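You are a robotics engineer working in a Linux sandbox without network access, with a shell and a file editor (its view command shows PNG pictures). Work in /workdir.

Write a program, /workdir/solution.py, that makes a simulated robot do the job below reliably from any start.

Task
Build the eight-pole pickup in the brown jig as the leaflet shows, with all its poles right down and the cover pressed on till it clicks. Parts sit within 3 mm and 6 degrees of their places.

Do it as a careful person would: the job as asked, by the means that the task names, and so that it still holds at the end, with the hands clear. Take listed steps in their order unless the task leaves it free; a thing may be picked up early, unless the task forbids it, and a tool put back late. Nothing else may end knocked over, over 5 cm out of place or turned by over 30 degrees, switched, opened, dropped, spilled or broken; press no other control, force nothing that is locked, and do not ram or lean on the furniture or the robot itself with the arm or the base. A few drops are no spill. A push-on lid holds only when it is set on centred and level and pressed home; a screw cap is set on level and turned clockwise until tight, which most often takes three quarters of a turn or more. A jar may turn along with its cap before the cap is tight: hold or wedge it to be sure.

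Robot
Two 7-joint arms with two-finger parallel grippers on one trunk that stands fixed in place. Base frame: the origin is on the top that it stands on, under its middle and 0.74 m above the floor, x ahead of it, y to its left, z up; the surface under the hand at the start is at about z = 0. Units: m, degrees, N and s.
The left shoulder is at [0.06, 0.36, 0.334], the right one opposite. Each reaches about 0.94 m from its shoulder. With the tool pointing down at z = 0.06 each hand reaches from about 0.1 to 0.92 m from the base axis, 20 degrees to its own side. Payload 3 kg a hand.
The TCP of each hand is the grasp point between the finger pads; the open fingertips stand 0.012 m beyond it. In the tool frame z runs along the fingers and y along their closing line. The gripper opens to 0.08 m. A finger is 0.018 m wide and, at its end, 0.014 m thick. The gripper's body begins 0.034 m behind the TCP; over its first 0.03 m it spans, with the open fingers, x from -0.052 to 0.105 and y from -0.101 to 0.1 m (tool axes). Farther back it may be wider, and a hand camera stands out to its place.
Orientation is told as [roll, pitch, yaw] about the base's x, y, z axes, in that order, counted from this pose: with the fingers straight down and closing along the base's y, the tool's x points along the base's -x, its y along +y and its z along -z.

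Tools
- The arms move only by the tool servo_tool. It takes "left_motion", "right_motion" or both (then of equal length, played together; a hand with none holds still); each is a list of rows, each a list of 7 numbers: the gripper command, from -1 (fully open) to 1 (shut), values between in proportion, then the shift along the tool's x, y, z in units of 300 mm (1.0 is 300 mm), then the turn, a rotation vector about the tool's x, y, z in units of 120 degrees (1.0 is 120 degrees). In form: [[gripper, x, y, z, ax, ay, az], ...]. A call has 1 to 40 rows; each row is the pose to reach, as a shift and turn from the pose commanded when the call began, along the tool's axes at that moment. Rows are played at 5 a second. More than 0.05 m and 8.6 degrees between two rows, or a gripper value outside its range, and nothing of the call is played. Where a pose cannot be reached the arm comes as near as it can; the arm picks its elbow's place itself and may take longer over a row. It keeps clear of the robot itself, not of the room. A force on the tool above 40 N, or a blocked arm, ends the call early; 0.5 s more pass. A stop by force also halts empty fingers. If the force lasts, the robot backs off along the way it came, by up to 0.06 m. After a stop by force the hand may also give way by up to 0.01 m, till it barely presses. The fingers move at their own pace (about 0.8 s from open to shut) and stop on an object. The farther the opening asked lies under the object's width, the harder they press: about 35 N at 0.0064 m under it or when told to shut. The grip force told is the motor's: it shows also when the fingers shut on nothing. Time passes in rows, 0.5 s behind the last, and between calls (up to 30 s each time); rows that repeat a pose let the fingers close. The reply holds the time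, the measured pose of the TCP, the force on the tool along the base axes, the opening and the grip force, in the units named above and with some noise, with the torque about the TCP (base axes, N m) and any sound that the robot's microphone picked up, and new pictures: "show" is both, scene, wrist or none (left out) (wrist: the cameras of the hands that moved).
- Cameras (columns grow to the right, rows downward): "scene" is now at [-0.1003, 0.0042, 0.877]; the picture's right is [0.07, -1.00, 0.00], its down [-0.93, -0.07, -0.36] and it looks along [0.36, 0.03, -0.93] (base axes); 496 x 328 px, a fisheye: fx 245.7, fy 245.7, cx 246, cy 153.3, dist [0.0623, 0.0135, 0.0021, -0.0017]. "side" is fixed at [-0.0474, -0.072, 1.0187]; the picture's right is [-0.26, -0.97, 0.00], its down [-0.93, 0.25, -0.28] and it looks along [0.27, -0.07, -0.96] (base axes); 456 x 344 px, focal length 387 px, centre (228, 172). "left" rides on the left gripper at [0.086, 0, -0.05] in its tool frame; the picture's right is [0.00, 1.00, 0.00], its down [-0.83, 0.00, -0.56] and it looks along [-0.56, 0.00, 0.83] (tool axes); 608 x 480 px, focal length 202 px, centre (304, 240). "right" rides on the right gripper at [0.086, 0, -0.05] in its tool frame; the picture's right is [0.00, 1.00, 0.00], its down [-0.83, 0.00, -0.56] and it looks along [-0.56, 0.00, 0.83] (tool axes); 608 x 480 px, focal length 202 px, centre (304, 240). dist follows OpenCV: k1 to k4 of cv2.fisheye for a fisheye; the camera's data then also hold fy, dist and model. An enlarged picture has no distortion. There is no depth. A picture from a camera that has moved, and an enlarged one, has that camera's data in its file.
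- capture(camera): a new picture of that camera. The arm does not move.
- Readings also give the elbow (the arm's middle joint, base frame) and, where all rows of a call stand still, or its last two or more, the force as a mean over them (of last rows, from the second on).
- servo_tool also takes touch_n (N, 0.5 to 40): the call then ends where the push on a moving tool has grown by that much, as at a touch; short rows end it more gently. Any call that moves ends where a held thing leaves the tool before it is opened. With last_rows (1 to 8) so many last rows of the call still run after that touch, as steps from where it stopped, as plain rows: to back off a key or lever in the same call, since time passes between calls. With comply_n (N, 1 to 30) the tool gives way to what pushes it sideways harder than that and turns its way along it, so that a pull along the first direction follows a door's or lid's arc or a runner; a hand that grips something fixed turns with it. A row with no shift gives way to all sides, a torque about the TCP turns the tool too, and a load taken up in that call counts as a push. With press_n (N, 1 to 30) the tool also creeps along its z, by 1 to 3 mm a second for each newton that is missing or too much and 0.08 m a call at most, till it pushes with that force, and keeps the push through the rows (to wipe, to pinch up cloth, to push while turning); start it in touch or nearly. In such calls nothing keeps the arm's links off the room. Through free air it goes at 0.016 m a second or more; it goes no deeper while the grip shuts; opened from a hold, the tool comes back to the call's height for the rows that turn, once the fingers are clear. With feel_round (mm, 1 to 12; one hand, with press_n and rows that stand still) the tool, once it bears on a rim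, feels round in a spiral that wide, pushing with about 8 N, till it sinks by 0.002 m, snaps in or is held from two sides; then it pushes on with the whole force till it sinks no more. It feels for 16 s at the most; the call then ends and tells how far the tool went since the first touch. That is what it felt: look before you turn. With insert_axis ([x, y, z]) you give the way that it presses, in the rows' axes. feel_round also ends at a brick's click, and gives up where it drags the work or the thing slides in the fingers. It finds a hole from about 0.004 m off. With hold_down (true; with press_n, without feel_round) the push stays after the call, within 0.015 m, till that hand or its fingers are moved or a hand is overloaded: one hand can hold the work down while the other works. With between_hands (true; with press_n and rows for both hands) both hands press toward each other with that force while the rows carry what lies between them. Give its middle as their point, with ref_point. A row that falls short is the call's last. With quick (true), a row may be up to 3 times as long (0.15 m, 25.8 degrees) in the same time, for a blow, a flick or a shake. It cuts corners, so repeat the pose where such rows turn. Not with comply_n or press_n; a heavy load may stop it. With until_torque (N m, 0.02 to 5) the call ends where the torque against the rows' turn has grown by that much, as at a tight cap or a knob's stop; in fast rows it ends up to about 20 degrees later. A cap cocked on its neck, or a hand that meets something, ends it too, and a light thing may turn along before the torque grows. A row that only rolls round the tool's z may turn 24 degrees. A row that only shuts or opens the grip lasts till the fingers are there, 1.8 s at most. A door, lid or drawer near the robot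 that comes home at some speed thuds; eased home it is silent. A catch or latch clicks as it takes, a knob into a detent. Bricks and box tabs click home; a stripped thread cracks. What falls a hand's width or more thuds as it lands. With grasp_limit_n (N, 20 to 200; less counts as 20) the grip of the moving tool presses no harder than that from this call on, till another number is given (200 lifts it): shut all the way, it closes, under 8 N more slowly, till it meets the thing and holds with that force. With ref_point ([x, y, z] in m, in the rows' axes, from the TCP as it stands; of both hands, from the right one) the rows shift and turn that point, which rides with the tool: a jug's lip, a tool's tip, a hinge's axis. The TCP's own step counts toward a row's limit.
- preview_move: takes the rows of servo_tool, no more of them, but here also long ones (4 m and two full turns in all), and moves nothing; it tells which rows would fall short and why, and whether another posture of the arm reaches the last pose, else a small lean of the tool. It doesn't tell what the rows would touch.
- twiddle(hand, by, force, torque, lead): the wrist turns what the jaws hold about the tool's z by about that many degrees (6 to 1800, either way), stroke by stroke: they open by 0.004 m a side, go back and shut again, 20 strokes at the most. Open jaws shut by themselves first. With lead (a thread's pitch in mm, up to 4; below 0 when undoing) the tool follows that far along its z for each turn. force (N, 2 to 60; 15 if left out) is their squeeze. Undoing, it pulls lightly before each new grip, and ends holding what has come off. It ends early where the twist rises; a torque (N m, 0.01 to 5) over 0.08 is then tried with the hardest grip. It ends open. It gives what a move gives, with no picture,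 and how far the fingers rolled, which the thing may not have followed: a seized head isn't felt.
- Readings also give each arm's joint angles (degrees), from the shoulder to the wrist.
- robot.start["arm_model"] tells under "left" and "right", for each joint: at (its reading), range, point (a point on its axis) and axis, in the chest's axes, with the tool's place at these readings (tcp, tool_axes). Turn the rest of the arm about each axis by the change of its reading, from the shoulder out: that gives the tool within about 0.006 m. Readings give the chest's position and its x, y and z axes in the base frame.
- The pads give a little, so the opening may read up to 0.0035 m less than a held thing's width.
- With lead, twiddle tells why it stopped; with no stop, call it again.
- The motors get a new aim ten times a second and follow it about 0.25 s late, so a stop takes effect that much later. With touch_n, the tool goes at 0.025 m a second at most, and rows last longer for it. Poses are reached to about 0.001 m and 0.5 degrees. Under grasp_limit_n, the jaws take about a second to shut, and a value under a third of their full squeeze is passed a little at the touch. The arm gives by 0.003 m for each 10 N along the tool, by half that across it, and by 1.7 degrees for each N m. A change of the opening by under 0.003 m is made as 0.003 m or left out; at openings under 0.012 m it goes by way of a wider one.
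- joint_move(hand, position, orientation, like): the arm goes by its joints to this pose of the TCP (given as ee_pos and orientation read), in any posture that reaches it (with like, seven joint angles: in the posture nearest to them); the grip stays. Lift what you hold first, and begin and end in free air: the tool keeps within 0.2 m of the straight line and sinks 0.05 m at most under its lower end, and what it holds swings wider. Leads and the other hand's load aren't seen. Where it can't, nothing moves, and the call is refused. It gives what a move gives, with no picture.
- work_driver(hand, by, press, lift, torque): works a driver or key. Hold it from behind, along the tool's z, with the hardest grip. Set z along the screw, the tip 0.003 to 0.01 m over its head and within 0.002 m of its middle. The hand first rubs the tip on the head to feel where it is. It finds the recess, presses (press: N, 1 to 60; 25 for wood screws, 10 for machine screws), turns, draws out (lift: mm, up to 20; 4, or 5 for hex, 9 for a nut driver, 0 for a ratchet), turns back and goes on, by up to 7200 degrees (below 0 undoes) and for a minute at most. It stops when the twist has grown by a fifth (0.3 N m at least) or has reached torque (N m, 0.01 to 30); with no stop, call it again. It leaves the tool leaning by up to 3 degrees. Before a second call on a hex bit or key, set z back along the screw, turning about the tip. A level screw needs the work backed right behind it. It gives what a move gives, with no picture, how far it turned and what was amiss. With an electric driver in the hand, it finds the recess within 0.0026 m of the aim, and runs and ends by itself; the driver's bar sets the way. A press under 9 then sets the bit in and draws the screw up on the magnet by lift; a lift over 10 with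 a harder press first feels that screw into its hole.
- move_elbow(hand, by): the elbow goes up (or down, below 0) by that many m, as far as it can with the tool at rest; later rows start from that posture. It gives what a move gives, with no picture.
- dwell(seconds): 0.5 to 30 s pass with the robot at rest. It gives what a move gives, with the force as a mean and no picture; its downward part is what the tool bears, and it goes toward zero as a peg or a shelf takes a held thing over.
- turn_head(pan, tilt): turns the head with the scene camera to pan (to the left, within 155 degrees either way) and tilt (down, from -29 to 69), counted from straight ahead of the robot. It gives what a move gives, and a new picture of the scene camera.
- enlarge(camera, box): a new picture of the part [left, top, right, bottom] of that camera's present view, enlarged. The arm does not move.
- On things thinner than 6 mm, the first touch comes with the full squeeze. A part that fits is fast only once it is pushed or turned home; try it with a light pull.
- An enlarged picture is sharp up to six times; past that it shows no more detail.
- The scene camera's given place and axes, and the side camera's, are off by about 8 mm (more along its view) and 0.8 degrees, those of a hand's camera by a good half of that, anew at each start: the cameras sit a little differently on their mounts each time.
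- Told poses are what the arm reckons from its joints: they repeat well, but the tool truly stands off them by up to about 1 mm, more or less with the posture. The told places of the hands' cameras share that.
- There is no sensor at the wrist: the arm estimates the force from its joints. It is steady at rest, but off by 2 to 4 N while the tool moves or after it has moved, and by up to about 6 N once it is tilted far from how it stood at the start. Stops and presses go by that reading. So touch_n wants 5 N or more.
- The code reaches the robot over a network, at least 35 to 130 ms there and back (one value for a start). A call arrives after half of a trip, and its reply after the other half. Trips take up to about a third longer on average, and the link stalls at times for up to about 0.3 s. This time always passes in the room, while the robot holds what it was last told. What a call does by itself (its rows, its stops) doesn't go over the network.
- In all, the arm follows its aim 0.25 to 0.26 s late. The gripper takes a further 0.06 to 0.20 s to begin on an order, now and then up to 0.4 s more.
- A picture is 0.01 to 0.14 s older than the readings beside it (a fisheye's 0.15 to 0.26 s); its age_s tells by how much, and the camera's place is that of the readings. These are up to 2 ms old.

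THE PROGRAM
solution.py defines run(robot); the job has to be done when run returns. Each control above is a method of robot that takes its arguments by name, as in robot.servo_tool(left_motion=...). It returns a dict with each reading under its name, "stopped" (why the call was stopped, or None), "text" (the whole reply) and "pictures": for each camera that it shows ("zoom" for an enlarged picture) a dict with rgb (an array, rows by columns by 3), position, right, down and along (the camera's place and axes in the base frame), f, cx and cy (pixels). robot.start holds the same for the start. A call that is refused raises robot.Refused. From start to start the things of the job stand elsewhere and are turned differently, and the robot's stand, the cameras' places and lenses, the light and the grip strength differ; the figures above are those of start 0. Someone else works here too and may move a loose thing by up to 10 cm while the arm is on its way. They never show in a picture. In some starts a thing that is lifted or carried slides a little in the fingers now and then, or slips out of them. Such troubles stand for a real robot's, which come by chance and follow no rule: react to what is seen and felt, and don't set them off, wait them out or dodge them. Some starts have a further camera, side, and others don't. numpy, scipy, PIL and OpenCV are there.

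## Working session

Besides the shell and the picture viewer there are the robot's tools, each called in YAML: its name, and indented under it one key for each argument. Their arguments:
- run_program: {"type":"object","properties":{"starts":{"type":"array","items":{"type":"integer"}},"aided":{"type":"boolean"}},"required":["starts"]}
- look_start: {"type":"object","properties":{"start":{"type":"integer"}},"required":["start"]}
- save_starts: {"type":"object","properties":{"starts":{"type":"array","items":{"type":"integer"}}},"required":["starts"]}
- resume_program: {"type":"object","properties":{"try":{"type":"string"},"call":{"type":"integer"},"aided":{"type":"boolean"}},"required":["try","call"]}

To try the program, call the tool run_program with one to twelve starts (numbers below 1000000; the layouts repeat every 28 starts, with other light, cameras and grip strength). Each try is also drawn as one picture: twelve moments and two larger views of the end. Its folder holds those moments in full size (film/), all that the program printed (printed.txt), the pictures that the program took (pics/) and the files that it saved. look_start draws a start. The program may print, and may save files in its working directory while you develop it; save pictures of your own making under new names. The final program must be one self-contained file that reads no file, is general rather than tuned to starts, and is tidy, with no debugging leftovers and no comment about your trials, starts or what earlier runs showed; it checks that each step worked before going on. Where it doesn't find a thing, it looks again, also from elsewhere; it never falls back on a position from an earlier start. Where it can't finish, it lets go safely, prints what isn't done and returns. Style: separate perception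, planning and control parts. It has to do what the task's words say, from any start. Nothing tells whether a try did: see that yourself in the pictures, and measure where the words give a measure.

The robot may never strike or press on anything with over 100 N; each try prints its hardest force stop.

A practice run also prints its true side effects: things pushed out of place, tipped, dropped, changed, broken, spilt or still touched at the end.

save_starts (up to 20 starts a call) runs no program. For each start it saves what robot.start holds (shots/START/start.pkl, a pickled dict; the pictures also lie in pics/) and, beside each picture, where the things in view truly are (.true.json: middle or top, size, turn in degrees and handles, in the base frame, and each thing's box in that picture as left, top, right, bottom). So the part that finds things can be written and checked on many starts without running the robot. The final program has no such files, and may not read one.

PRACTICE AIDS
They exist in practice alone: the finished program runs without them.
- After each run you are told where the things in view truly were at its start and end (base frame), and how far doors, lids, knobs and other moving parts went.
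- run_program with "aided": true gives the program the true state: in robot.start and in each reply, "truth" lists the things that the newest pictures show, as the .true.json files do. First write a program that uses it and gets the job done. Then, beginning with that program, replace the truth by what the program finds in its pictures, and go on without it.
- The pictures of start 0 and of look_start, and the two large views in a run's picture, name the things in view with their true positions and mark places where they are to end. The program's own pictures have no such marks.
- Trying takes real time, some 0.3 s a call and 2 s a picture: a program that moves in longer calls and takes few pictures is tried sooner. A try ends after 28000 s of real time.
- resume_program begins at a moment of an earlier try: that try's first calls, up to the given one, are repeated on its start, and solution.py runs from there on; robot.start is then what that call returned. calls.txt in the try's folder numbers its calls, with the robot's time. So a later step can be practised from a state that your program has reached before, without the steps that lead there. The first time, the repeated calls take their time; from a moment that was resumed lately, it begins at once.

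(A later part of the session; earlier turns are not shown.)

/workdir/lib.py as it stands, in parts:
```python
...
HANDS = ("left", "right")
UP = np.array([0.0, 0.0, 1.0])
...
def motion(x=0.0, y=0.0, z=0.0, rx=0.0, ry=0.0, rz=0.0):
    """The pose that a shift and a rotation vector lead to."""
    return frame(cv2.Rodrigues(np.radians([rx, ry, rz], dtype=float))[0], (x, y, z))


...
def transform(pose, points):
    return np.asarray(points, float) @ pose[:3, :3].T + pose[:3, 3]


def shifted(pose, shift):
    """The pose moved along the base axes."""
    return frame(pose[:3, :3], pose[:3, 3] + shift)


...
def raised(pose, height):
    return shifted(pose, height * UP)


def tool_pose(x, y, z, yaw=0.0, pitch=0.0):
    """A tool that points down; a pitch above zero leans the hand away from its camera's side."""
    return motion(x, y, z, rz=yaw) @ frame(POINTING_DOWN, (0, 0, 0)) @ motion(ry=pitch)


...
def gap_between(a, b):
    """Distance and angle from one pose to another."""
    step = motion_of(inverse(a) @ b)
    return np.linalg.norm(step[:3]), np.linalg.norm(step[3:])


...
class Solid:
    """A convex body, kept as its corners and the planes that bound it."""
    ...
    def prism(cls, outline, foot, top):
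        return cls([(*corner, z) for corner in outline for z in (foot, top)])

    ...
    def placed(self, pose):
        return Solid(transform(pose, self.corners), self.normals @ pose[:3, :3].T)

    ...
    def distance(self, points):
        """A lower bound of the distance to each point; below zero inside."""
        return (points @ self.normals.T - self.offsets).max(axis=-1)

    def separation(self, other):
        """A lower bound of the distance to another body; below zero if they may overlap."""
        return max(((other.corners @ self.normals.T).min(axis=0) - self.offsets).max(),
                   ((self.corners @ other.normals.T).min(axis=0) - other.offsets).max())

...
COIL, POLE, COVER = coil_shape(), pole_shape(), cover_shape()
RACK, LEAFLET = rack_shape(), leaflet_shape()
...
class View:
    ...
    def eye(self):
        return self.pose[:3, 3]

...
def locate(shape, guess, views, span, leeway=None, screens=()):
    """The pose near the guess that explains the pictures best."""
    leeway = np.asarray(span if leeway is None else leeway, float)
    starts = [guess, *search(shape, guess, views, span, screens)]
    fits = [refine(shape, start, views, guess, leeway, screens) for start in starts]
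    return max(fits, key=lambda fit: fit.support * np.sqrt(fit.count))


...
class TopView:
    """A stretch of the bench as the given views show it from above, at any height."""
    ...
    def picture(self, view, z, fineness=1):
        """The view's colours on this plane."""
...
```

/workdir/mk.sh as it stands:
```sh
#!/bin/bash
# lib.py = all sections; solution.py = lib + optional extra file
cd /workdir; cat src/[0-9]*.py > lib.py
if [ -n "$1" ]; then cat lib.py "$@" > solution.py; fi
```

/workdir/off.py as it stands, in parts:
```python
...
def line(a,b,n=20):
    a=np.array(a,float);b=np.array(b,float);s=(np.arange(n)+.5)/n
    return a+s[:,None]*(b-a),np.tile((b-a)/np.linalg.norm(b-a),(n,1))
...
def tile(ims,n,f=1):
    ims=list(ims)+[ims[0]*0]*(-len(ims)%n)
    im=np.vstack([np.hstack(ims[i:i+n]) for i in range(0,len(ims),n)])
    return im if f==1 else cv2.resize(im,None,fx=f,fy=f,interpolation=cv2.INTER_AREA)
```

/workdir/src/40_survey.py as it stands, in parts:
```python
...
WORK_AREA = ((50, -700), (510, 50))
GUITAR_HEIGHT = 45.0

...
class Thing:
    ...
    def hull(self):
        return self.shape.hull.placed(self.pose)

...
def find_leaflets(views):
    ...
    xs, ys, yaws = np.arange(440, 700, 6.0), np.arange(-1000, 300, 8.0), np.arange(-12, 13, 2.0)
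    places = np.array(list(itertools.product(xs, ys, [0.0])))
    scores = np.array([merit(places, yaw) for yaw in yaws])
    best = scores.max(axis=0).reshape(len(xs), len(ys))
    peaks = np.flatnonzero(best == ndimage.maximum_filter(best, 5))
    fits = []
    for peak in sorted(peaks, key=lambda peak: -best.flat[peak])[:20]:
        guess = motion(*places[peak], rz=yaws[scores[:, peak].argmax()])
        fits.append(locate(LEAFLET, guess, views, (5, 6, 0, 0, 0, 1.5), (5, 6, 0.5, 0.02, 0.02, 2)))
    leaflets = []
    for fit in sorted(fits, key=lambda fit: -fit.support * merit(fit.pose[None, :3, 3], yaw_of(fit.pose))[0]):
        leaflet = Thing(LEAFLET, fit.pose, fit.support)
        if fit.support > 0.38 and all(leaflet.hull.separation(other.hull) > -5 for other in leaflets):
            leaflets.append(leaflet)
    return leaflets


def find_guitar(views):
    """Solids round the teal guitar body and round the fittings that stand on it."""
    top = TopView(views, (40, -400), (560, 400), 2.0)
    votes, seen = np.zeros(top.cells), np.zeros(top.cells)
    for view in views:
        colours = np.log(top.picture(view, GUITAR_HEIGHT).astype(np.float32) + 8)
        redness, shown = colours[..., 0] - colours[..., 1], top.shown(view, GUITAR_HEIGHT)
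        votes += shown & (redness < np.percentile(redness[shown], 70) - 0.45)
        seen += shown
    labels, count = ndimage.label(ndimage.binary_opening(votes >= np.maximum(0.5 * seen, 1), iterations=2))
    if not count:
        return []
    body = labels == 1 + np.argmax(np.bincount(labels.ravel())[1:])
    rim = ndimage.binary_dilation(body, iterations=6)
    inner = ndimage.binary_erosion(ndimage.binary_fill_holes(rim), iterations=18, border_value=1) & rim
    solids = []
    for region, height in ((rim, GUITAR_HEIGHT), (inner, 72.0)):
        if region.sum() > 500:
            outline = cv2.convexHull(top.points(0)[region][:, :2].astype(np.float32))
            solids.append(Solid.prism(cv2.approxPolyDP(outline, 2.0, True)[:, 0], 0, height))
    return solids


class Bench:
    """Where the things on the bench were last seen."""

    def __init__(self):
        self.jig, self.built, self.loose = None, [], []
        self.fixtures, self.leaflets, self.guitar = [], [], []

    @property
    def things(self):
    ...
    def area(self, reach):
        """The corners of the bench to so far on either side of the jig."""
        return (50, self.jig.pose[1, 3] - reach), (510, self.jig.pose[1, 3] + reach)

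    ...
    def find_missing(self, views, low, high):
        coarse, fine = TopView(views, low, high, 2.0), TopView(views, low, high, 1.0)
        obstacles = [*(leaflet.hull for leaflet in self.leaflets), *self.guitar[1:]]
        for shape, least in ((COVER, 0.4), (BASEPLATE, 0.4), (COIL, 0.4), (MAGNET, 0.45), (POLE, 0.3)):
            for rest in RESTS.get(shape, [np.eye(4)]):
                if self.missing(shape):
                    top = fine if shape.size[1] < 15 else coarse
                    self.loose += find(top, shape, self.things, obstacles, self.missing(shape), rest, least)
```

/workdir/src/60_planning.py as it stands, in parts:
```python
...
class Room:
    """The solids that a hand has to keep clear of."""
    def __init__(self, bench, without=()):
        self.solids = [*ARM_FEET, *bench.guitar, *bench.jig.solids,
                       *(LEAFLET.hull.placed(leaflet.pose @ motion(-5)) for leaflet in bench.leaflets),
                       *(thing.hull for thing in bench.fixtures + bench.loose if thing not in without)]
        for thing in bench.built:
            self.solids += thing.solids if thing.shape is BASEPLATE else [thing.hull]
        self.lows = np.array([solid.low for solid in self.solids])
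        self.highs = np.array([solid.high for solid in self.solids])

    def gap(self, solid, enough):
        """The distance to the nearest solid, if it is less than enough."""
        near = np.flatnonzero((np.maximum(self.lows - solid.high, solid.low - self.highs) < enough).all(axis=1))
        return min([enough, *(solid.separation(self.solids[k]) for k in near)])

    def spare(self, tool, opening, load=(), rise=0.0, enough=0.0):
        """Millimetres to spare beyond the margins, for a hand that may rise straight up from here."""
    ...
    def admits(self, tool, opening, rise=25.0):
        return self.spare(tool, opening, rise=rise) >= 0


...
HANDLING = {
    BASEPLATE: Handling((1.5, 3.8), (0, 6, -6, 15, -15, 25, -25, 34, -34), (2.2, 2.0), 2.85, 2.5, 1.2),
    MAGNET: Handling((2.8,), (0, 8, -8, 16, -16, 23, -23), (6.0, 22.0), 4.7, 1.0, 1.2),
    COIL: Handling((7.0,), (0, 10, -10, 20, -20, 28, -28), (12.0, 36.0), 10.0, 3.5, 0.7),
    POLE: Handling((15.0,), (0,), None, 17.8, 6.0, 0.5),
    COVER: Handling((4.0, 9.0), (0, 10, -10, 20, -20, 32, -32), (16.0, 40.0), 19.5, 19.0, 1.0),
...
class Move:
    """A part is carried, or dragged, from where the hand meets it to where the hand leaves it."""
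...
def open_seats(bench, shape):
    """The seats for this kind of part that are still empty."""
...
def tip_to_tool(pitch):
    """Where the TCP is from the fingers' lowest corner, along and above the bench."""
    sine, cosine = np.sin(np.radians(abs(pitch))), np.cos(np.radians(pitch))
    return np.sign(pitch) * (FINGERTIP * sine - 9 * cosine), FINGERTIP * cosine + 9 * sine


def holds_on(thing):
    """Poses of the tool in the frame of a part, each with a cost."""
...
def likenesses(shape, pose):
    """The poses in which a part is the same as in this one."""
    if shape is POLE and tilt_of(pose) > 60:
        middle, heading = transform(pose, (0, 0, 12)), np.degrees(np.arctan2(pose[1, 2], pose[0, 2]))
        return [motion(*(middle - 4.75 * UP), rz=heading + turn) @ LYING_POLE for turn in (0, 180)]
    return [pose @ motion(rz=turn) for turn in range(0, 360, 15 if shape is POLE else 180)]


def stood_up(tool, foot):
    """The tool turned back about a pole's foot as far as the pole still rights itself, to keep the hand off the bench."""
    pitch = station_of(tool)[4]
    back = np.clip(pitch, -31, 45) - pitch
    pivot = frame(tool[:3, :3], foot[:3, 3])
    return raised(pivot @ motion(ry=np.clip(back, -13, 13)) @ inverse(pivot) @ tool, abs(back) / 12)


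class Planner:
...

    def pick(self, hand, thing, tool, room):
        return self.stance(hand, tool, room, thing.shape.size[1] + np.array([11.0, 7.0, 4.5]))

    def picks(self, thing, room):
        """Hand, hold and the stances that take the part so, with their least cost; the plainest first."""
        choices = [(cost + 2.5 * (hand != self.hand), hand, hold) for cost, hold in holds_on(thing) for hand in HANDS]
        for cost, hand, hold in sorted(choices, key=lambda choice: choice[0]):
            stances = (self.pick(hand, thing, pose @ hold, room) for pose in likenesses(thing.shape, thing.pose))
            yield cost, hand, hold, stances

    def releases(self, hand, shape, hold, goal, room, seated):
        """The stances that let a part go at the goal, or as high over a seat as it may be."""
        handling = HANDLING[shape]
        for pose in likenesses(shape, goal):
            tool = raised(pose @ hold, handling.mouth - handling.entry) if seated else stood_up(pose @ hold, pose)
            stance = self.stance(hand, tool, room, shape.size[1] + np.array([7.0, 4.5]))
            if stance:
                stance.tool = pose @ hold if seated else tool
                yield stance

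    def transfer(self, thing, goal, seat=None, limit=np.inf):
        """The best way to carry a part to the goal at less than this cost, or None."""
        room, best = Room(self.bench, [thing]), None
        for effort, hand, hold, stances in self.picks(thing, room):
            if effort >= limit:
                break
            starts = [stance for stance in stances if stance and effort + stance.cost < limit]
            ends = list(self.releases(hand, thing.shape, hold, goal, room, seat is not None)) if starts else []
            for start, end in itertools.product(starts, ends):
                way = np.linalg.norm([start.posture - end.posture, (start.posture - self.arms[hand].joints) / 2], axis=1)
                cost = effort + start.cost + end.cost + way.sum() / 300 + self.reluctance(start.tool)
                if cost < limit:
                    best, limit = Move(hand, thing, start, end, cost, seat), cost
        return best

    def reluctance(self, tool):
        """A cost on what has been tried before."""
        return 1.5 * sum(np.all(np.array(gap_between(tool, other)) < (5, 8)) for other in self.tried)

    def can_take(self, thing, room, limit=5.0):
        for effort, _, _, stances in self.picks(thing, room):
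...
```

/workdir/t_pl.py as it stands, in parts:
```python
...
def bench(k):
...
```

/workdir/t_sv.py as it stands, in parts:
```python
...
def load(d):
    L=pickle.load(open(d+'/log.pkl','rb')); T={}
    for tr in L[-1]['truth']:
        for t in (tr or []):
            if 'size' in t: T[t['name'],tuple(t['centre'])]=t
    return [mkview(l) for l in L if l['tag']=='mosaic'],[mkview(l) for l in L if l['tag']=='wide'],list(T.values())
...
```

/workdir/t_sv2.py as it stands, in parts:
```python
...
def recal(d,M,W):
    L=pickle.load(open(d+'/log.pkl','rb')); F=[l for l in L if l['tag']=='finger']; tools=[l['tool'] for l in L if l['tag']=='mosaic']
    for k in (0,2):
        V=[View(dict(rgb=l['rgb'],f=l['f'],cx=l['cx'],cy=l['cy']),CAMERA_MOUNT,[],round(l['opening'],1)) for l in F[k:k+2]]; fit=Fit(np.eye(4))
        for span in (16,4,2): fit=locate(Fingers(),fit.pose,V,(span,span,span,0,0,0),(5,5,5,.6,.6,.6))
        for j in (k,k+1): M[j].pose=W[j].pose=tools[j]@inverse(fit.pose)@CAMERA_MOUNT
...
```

```bash
cd /workdir; python - <<'E'
import t_sv,t_sv2,off
from lib import *
d='runs/011_start3'; M,W,T=t_sv.load(d); t_sv2.recal(d,M,W)
top=TopView(M,(330,-110),(500,90),1.0); ims=[]
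for z in (45,):
  for v in M[:2]+M[3:]+W[:1]:
    im=top.picture(v,z,4)[:,:,::-1].copy()
    for x in range(340,500,20): cv2.putText(im,str(x),(0,(x-330)*4+4),0,.4,(255,255,255)); cv2.line(im,(30,(x-330)*4),(800,(x-330)*4),(128,128,128),1)
    for y in range(-100,90,20): cv2.putText(im,str(y),((y+110)*4,10),0,.4,(255,255,255)); cv2.line(im,((y+110)*4,12),((y+110)*4,700),(128,128,128),1)
    ims.append(im); print(v.eye.round())
cv2.imwrite('v/a.png',off.tile(ims,2))
E
```

```text
[182. -35. 387.]
[ 318. -215.  402.]
[ 238. -377.  408.]
[182. -35. 387.]
```

View /workdir/v/a.png

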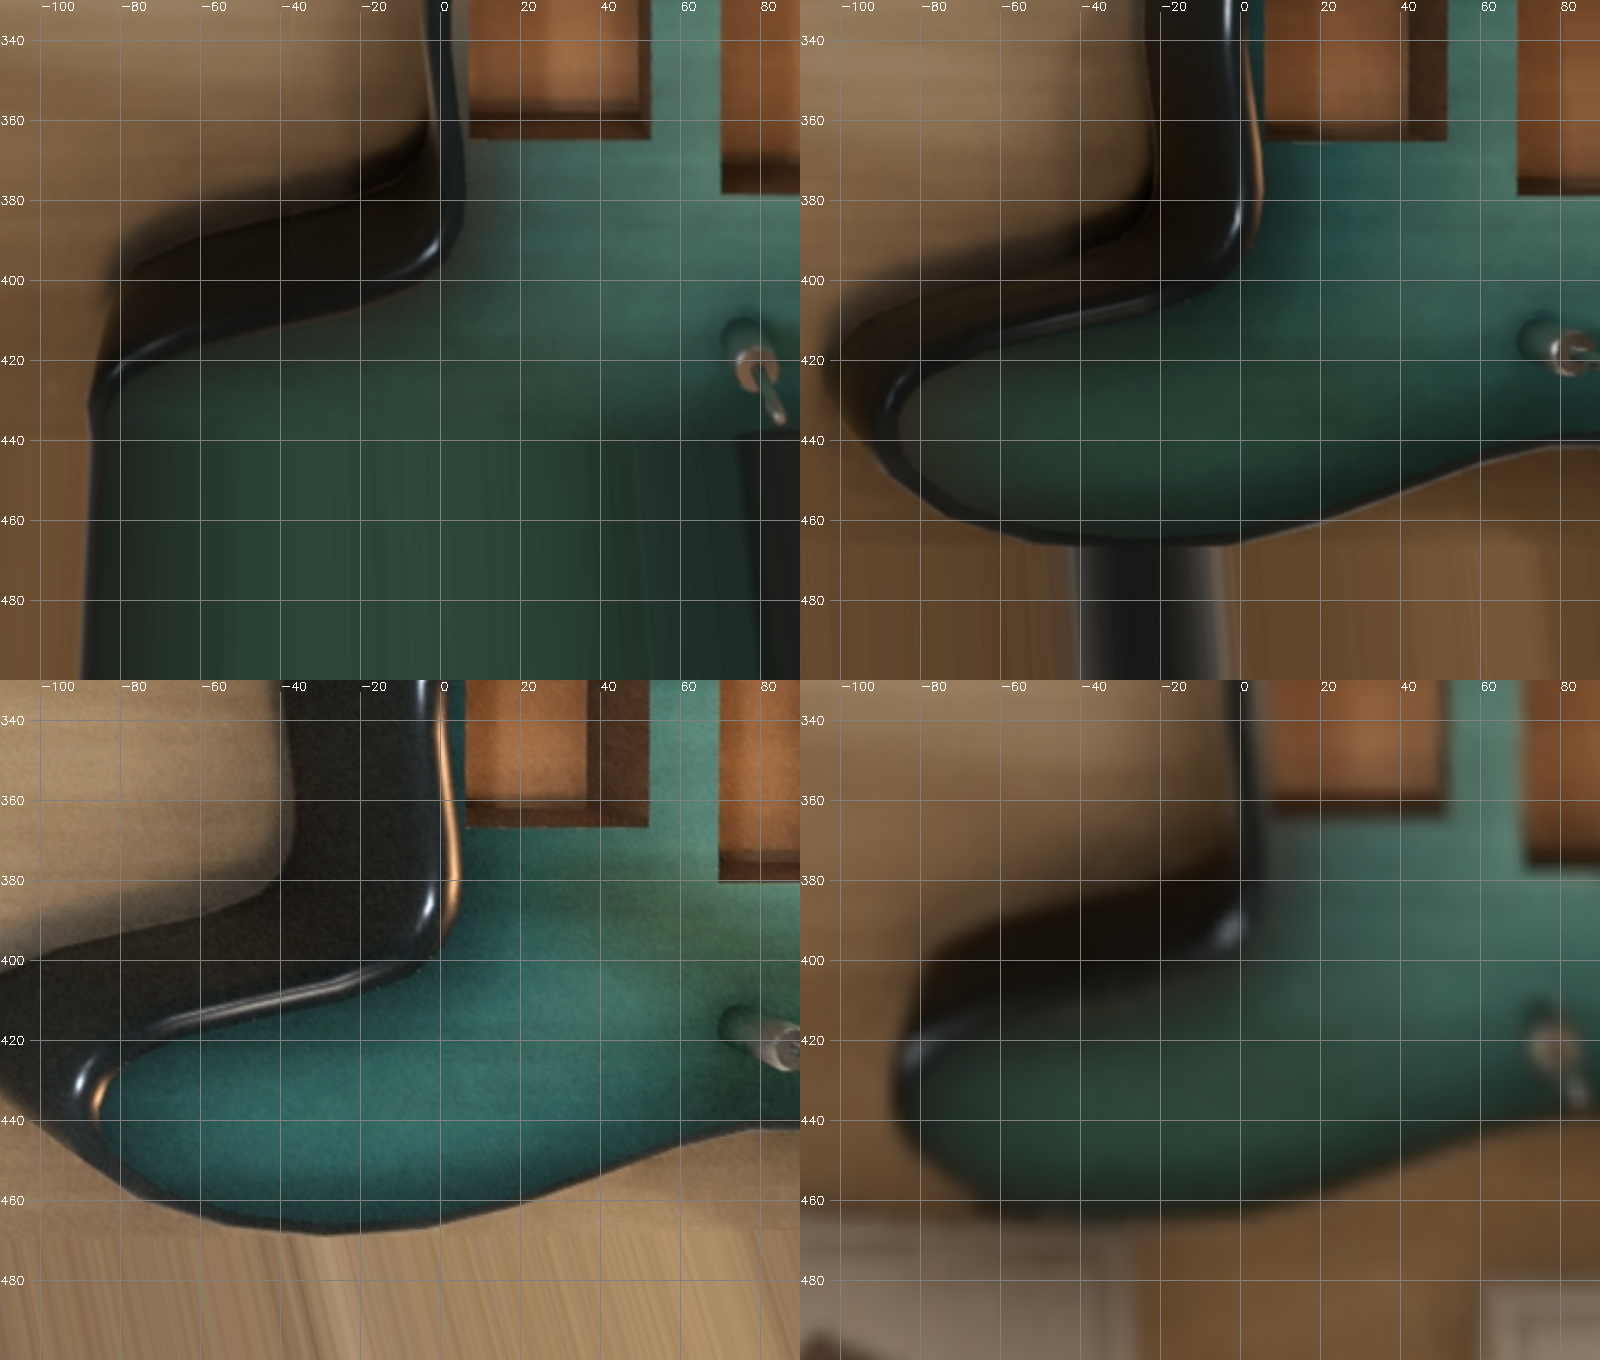

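```bash
cd /workdir; python - <<'E'
s=open('src/40_survey.py').read()
a=s.index('    rim = ndimage.binary_dilation(body'); b=s.index('class Bench')
s=s[:a]+'''    places = top.points(0)[ndimage.binary_dilation(body, iterations=5)][:, :2].astype(np.float32)
    regions = [(np.abs(places[:, 0] - x) <= 18, GUITAR_HEIGHT) for x in range(40, 580, 32)]
    regions.append((places[:, 1] > places[:, 1].min() + 140, GUITAR_FITTINGS))
    outlines = [(cv2.approxPolyDP(cv2.convexHull(places[region]), 1.5, True)[:, 0], height)
                for region, height in regions if region.sum() > 20]
    return [Solid.prism(outline, 0, height) for outline, height in outlines if len(outline) > 2]


'''+s[b:]
s=s.replace('GUITAR_HEIGHT = 45.0','GUITAR_HEIGHT, GUITAR_FITTINGS = 45.0, 72.0').replace('*self.guitar[1:]]','*self.guitar]')
s=s.replace("fits.append(locate(LEAFLET, guess, views, (5, 6, 0, 0, 0, 1.5), (5, 6, 0.5, 0.02, 0.02, 2)))","fits.append(locate(LEAFLET, guess, views, (6, 30, 0, 0, 0, 1.5), (6, 20, 0.5, 0.02, 0.02, 2)))")
open('src/40_survey.py','w').write(s)

s=open('src/60_planning.py').read()
s=s.replace('''        self.highs = np.array([solid.high for solid in self.solids])
''','''        self.highs = np.array([solid.high for solid in self.solids])
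        self._admitted = {}
''').replace('''        return self.spare(tool, opening, rise=rise) >= 0
''','''        key = (tool.tobytes(), opening, rise)
        if key not in self._admitted:
            self._admitted[key] = self.spare(tool, opening, rise=rise) >= 0
        return self._admitted[key]
''')
a=s.index('    def pick(self')
s=s[:a]+'''    def pick(self, hand, thing, tool, room):
        return self.stance(hand, tool, room, thing.shape.size[1] + np.array([11.0, 7.0, 4.5]))

    def releases(self, hand, shape, hold, goal, room, seated):
        """The stances that let a part go at the goal, or as high over a seat as it may be."""
        handling = HANDLING[shape]
        for pose in likenesses(shape, goal):
            tool = raised(pose @ hold, handling.mouth - handling.entry) if seated else stood_up(pose @ hold, pose)
            stance = self.stance(hand, tool, room, shape.size[1] + np.array([7.0, 4.5]))
            if stance:
                stance.tool = pose @ hold if seated else tool
                yield stance

    def ways_to_take(self, thing, room, limit):
        """Effort, hand, hold and stances of each way that costs less than the limit; the plainest first."""
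        choices = [(cost + 2.5 * (hand != self.hand), hand, hold) for cost, hold in holds_on(thing) for hand in HANDS]
        for effort, hand, hold in sorted(choices, key=lambda choice: choice[0]):
            if effort >= limit():
                return
            stances = [self.pick(hand, thing, pose @ hold, room) for pose in likenesses(thing.shape, thing.pose)]
            stances = [stance for stance in stances if stance and effort + stance.cost < limit()]
            if stances:
                yield effort, hand, hold, stances

    def transfer(self, thing, goal, room, limit, seat=None):
        """The best way to carry a part to the goal at less than this cost, or None."""
        best = None
        for effort, hand, hold, starts in self.ways_to_take(thing, room, lambda: best.cost if best else limit):
            for end, start in itertools.product(self.releases(hand, thing.shape, hold, goal, room, bool(seat)), starts):
                way = np.linalg.norm(start.posture - end.posture) + np.linalg.norm(start.posture - self.arms[hand].joints) / 2
                cost = effort + start.cost + end.cost + way / 300 + self.reluctance(start.tool)
                if cost < (best.cost if best else limit):
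                    best = Move(hand, thing, start, end, cost, seat)
        return best

    def reluctance(self, tool):
        """A cost on what has been tried before."""
        return 1.5 * sum(np.all(np.array(gap_between(tool, other)) < (5, 8)) for other in self.tried)

    def is_handy(self, shape, pose, room):
        """Whether a part that lies so can be taken plainly, with room to spare."""
        tip, opening = HANDLING[shape].tips[0], shape.size[1] + 13
        tools = (pose @ motion(rz=turn) @ tool_pose(offset, 0, tip + tip_to_tool(pitch)[1], 0, pitch)
                 for pitch in (0, 20) for offset in (0, 16, -16) for turn in (0, 180))
        return any(room.admits(tool, opening) and min(self.reach[hand].best(tool)[0] for hand in HANDS) < 5
                   for tool in tools)

    def free_spots(self, thing, origin, room, shun=None):
        """Poses on the open bench for this part, the roomy ones near the origin first."""
        (_, low), (_, high) = self.bench.area(200)
        spots = [motion(x, y, rz=yaw) for x in range(120, 420, 20) for y in np.arange(low, high, 20)
                 for yaw in ((0,) if thing.shape is POLE else (0, 45, 90, 135))]
        spine = np.linspace(-0.5, 0.5, 5)[:, None] * (thing.shape.size[0] - thing.shape.size[1], 0, 0) + 3 * UP
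        points = np.array([transform(spot, spine) for spot in spots])
        space = np.min([solid.distance(points).min(axis=1) for solid in room.solids], axis=0) - thing.shape.size[1] / 2
        places = points[:, 2]
        costs = np.linalg.norm(places - origin, axis=1) / 8 - np.minimum(space, 35)
        if shun is not None:
            costs += (120 - np.linalg.norm(places - shun.place, axis=1)).clip(0)
        return [spots[k] for k in np.argsort(costs) if space[k] > 15]

    def relay(self, thing, seat):
        """A move to a spot from which the part can go into its seat."""
        room, moves = Room(self.bench, [thing]), []
        if not any(self.ways_to_take(thing, room, lambda: 18)):
            return None
        for spot in self.free_spots(thing, (thing.place + seat.pose[:3, 3]) / 2, room)[:120:2]:
            onward = self.transfer(Thing(thing.shape, spot), seat.pose, room, 8, seat)
            move = onward and self.transfer(thing, spot, room, min([30, *(move.cost for move in moves)]) - onward.cost)
            if move:
                move.cost += onward.cost
                moves.append(move)
            if len(moves) > 2:
                break
        return moves[-1] if moves else None

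    def set_aside(self, thing, shun):
        room = Room(self.bench, [thing])
        moves = (self.transfer(thing, spot, room, 12) for spot in self.free_spots(thing, thing.place, room, shun)[:20])
        return next(filter(None, moves), None)

    def drag(self, thing, room):
        """A move that draws a part along the bench by its back, to where it can be taken."""
        if not HANDLING[thing.shape].back:
            return None
        (height, opening), starts = HANDLING[thing.shape].back, []
        for hand, yaw, pitch, aside in itertools.product(HANDS, (90, -90), (0, -12, 15, 30), (0, 4, -4)):
            along, above = tip_to_tool(pitch)
            hold = motion(rz=yaw) @ tool_pose(along + aside, 0, height + above, 0, pitch)
            start = self.stance(hand, thing.pose @ hold, room, [opening])
            if start:
                effort = 2.5 * (hand != self.hand) + (pitch / 15) ** 2 + abs(aside) / 3 + self.reluctance(start.tool)
                starts.append((effort + start.cost, hand, hold, start))
        for poses in self.slides(thing, room) if starts else ():
            for cost, hand, hold, start in sorted(starts, key=lambda start: start[0])[:8]:
                end = self.stance(hand, poses[-1] @ hold, room, [opening])
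                if end and all(room.admits(pose @ hold, opening, 0) for pose in poses[:-1]):
                    return Move(hand, thing, start, end, cost + end.cost, drags=True)
        return None

    def slides(self, thing, room):
        """Free ways along the bench after most of which the part is handy; the shortest first."""
        steps = [(far * np.cos(way), far * np.sin(way), turn) for far in (14, 24, 36, 50, 66, 84)
                 for way in np.radians(range(0, 360, 30)) for turn in (0, 25, -25, 50, -50, 75, -75)]
        snug = room.gap(thing.hull, 3.0) - 0.5
        for x, y, turn in sorted(steps, key=lambda step: np.hypot(*step[:2]) + 0.5 * abs(step[2])):
            poses = [shifted(thing.pose @ motion(rz=share * turn), (share * x, share * y, 0))
                     for share in (0.12, 0.25, 0.4, 0.55, 0.75, 1.0)]
            if (all(room.gap(thing.shape.hull.placed(pose), 3.0) >= snug for pose in poses[::-1])
                    and all(self.is_handy(thing.shape, pose, room) for pose in poses[-2:])):
                yield poses

    def unblock(self, thing):
        """A move of a loose neighbour that keeps this part from being taken or dragged."""
        others = [other for other in self.bench.loose if other is not thing]
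        others = sorted(others, key=lambda other: other.hull.separation(thing.hull))[:4]
        for group in [*([other] for other in others), others[:2], others]:
            room = Room(self.bench, [thing, *group])
            if any(self.ways_to_take(thing, room, lambda: 12)) or self.drag(thing, room):
                for other in group:
                    move = self.set_aside(other, thing) or self.drag(other, Room(self.bench, [other]))
                    if move:
                        return move
        return None

    def direct(self, things, seats, limit):
        best = None
        for seat in seats:
            for thing in things:
                room = Room(self.bench, [thing])
                best = self.transfer(thing, seat.pose, room, best.cost - 0.7 if best else limit, seat) or best
            if best:
                break
        return best

    def next_move(self, shape):
        """Straight into a seat if that can be done; else by way of the bench, or after making room."""
        here = self.arms[self.hand].pose[:3, 3]
        things = sorted((thing for thing in self.bench.loose if thing.shape is shape),
                        key=lambda thing: np.linalg.norm(thing.place - here))
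        seats = open_seats(self.bench, shape)
        move = self.direct(things, seats[:1], 3) or self.direct(things, seats[:2], 9)
        for thing in things:
            move = move or self.relay(thing, seats[0]) or self.drag(thing, Room(self.bench, [thing]))
        move = move or self.direct(things, seats, 25)
        for thing in things:
            move = move or self.unblock(thing)
        return move
'''
open('src/60_planning.py','w').write(s)
E
./mk.sh; export OMP_NUM_THREADS=1; python t_sv2.py v/t.png runs/011_start{0,1,2,3,4,5} > /tmp/a.txt & python t_sv2.py v/t2.png runs/011_start{6,7,8,9,10,11} > /tmp/b.txt; wait; cat /tmp/a.txt /tmp/b.txt | sed 's/ji.*ra/../'
timeout 380 python t_pl.py $(seq 0 2 27) > /tmp/a.txt 2>&1 & timeout 380 python t_pl.py $(seq 1 2 27) > /tmp/b.txt 2>&1; wait; cat /tmp/a.txt /tmp/b.txt
```

```text
_start0 ..65 bo53 bo55 le73 le59 [] 25s
_start1 ..56 bo44 bo46 le56/3 le62/4 [] 23s
_start2 ..70 bo50 bo60 le64 le70/9 le75 [] 24s
_start3 ..74 bo52 bo41 le68 le69/3 le53/6 [] 23s
_start4 ..59 bo52 bo51 le68/3 le56 [] 23s
_start5 ..69 bo56 bo60 le72/3 le59 [] 26s
_start6 ..71 bo41 bo44 le70 le61/3 [] 26s
_start7 ..71 bo59 bo67 le70 le56 [] 24s
_start8 ..63 bo47 bo48 le66 le48 [] 22s
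_start9 ..62 bo54 bo63 le59/3 le63 [] 25s
start10 ..66 bo43 bo43 le64 le59/3 [] 24s
start11 ..66 bo47 bo56 le63/3 le50 [] 23s
0 Lba2 Lma1 Lco1 Lco1 Lpo0 Lpo0 Lpo0 Lpo0 Lpo1 Lpo0 Lpo0 Lpo2p20 Lco0 10s
2 Lba1 R>ma16p40(14s) Lma4 R>co10p40(41s) Lco4 FAIL coil[array([ 204., -381.])]
4 Lba0 Lma5 Lco1 L~co0 Lco2p20 Lpo0 Lpo0 Lpo0 Lpo0 Lpo0 Lpo0 Lpo1 Lpo0 Lco0 10s
6 Lba1 Lma1 Lco1 L>co0 L~co1p-12 Lco1 Lpo0 Lpo0 Lpo0 Lpo0 Lpo1 Lpo0 Lpo3p30 Lpo3p-20 Lco0 16s
8 Lba1 Lma5p-20 Lco0 Lco1 Lpo0 Lpo0 Lpo0 Lpo0 Lpo0 Lpo0 Lpo1 Lpo0 Lco0 8s
10 Lba0 Lma0 Lco0 L~co0 Lco2 Lpo0 Lpo0 Lpo0 Lpo0 Lpo1 Lpo2p20 Lpo3p-20 Lpo3 Lco0 11s
12 Lba0 Lma7p30 Lco2 L>co0(5s) L~co2p-12 Lco1 Lpo0 Lpo0 Lpo1p20 Lpo0 Lpo1 Lpo1p20 Lco0 16s
14 L~ba5p-12 Lba3 R>ma14p20(50s) Lma5 R~co8p15 Rco7p30 R~co4p-12 Lco4 Lpo0 Lpo0 Lpo0 Lpo5p20(6s) Rpo4p20(5s) Rpo5p40 Rpo5p40 Rpo9p40 Lco3 84s
16 Lba1 Lma1 Lco2p20 Lco4p20 Lpo0 Lpo0 Lpo0 Lpo0 Lpo0 Lpo0 Lpo2p-20 Lco0 5s
18 Lba0 Lma2 Lco0 L~co0 Lco0 Lpo0 Lpo0 Lpo0 Lpo0 Lpo0 Lpo1 Lpo3p-20 L~co0 Lco1 6s
20 Lba2 Lma0 Lco2 L~co0 Lco0 Lpo0 Lpo0 Lpo0 Lpo0 Lpo0 Lpo0 Lpo0 Lpo1 Lco0 8s
22 Lba1 Lma2 L~co2p-12 Lco1 L~co0 Lco2 Lpo0 Lpo0 Lco6 6s
24 Lba0 Lma1 Lco0 Lco1 Lpo0 Lpo0 Lpo0 Lpo0 Lpo0 Lco0 3s
26 Lba2 Lma1 Lco0 L>co0 L~co0 Lco1 Lpo0 Lpo0 Lpo0 Lpo0 Lpo1p20 Lpo1 Lco0 9s
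1 Lba0 Lma1 Lco8p30 L~co0 Lco1 Lpo0 Lpo0 Lpo0 Lpo0 Lpo1 Lpo2p20 Lpo3p30 FAIL pole[array([ 157., -275.])]
3 Lba1 Lma1 Lco8p30 L~co0 Lco3p20 Lpo0 Lpo0 Lpo0 Lpo0 Lpo0 Lpo0 Lpo5p40 FAIL pole[array([ 192., -369.])]
5 Lba0 Lma0 L~co0 Lco0 FAIL coil[array([ 199., -344.])]
7 Lba0 Lma0 Lco0 L~co0 Lco1 Lpo0 Lpo0 Lpo0 Lpo0 Lpo0 Lpo2p20 Lpo3p-20 Lpo5p30 Lco1 10s
9 Lba0 Lma1 Lco6 L~co0 Lco1 Lpo0 Lpo0 Lpo0 Lpo0 Lpo0 Lpo0 Lpo1 Lpo0 Lco0 9s
11 Lba0 Lma0 Lco0 L~co1p-12 Lco1 Lpo0 Lpo0 Lpo0 Lpo0 Lpo0 Lpo0 Lpo1 Lpo2p20 Lco0 9s
13 Lba2 Rma5p20 Lco4 Lco4 Lpo0 Lpo0 Lpo0 Lpo0 Lpo0 Lpo0 Lpo0 Lpo4p-20 Lco0 10s
15 L>ba12p30(6s) Lba0 Lma5p20 Lco0 L~co1p-12 Lco0 Lpo0 Lpo0 Lpo0 Lpo0 Lco0 12s
17 Lba0 R>ma19 Lma3 Lco0 L~co2p-12 Lco1p20 Lpo0 Lpo0 Lpo0 Lpo0 Lpo0 Lpo0 Lpo0 Lpo0 Lco0 11s
19 Lba0 Lma5p20 Lco1 Lco4 Lpo1 Lpo0 Lpo0 Lpo1 Lpo2p20 Lco0 7s
21 Lba0 Lma2p20 Lco8p30 L~co0 Lco0 Lpo1 Lpo1 Lpo1 Lpo3p20 Rpo4p20(5s) Rpo3p30 Rpo6p30 Lco3 21s
23 Lba1 Lma0 Lco1 L~co1p15 Lco1 Lpo0 Lpo0 Lpo0 Lpo0 Lpo0 Lpo0 Lco0 6s
25 Lba0 Lma1 Lco1 Lco0 Lpo0 Lpo0 Lpo0 Lpo0 Lpo1 Lpo1 Lco0 4s
27 Lba1 Lma0 Lco5p20 L~co0 Lco0 Lpo0 Lpo0 Lpo0 FAIL pole[array([463., -16.])]
```

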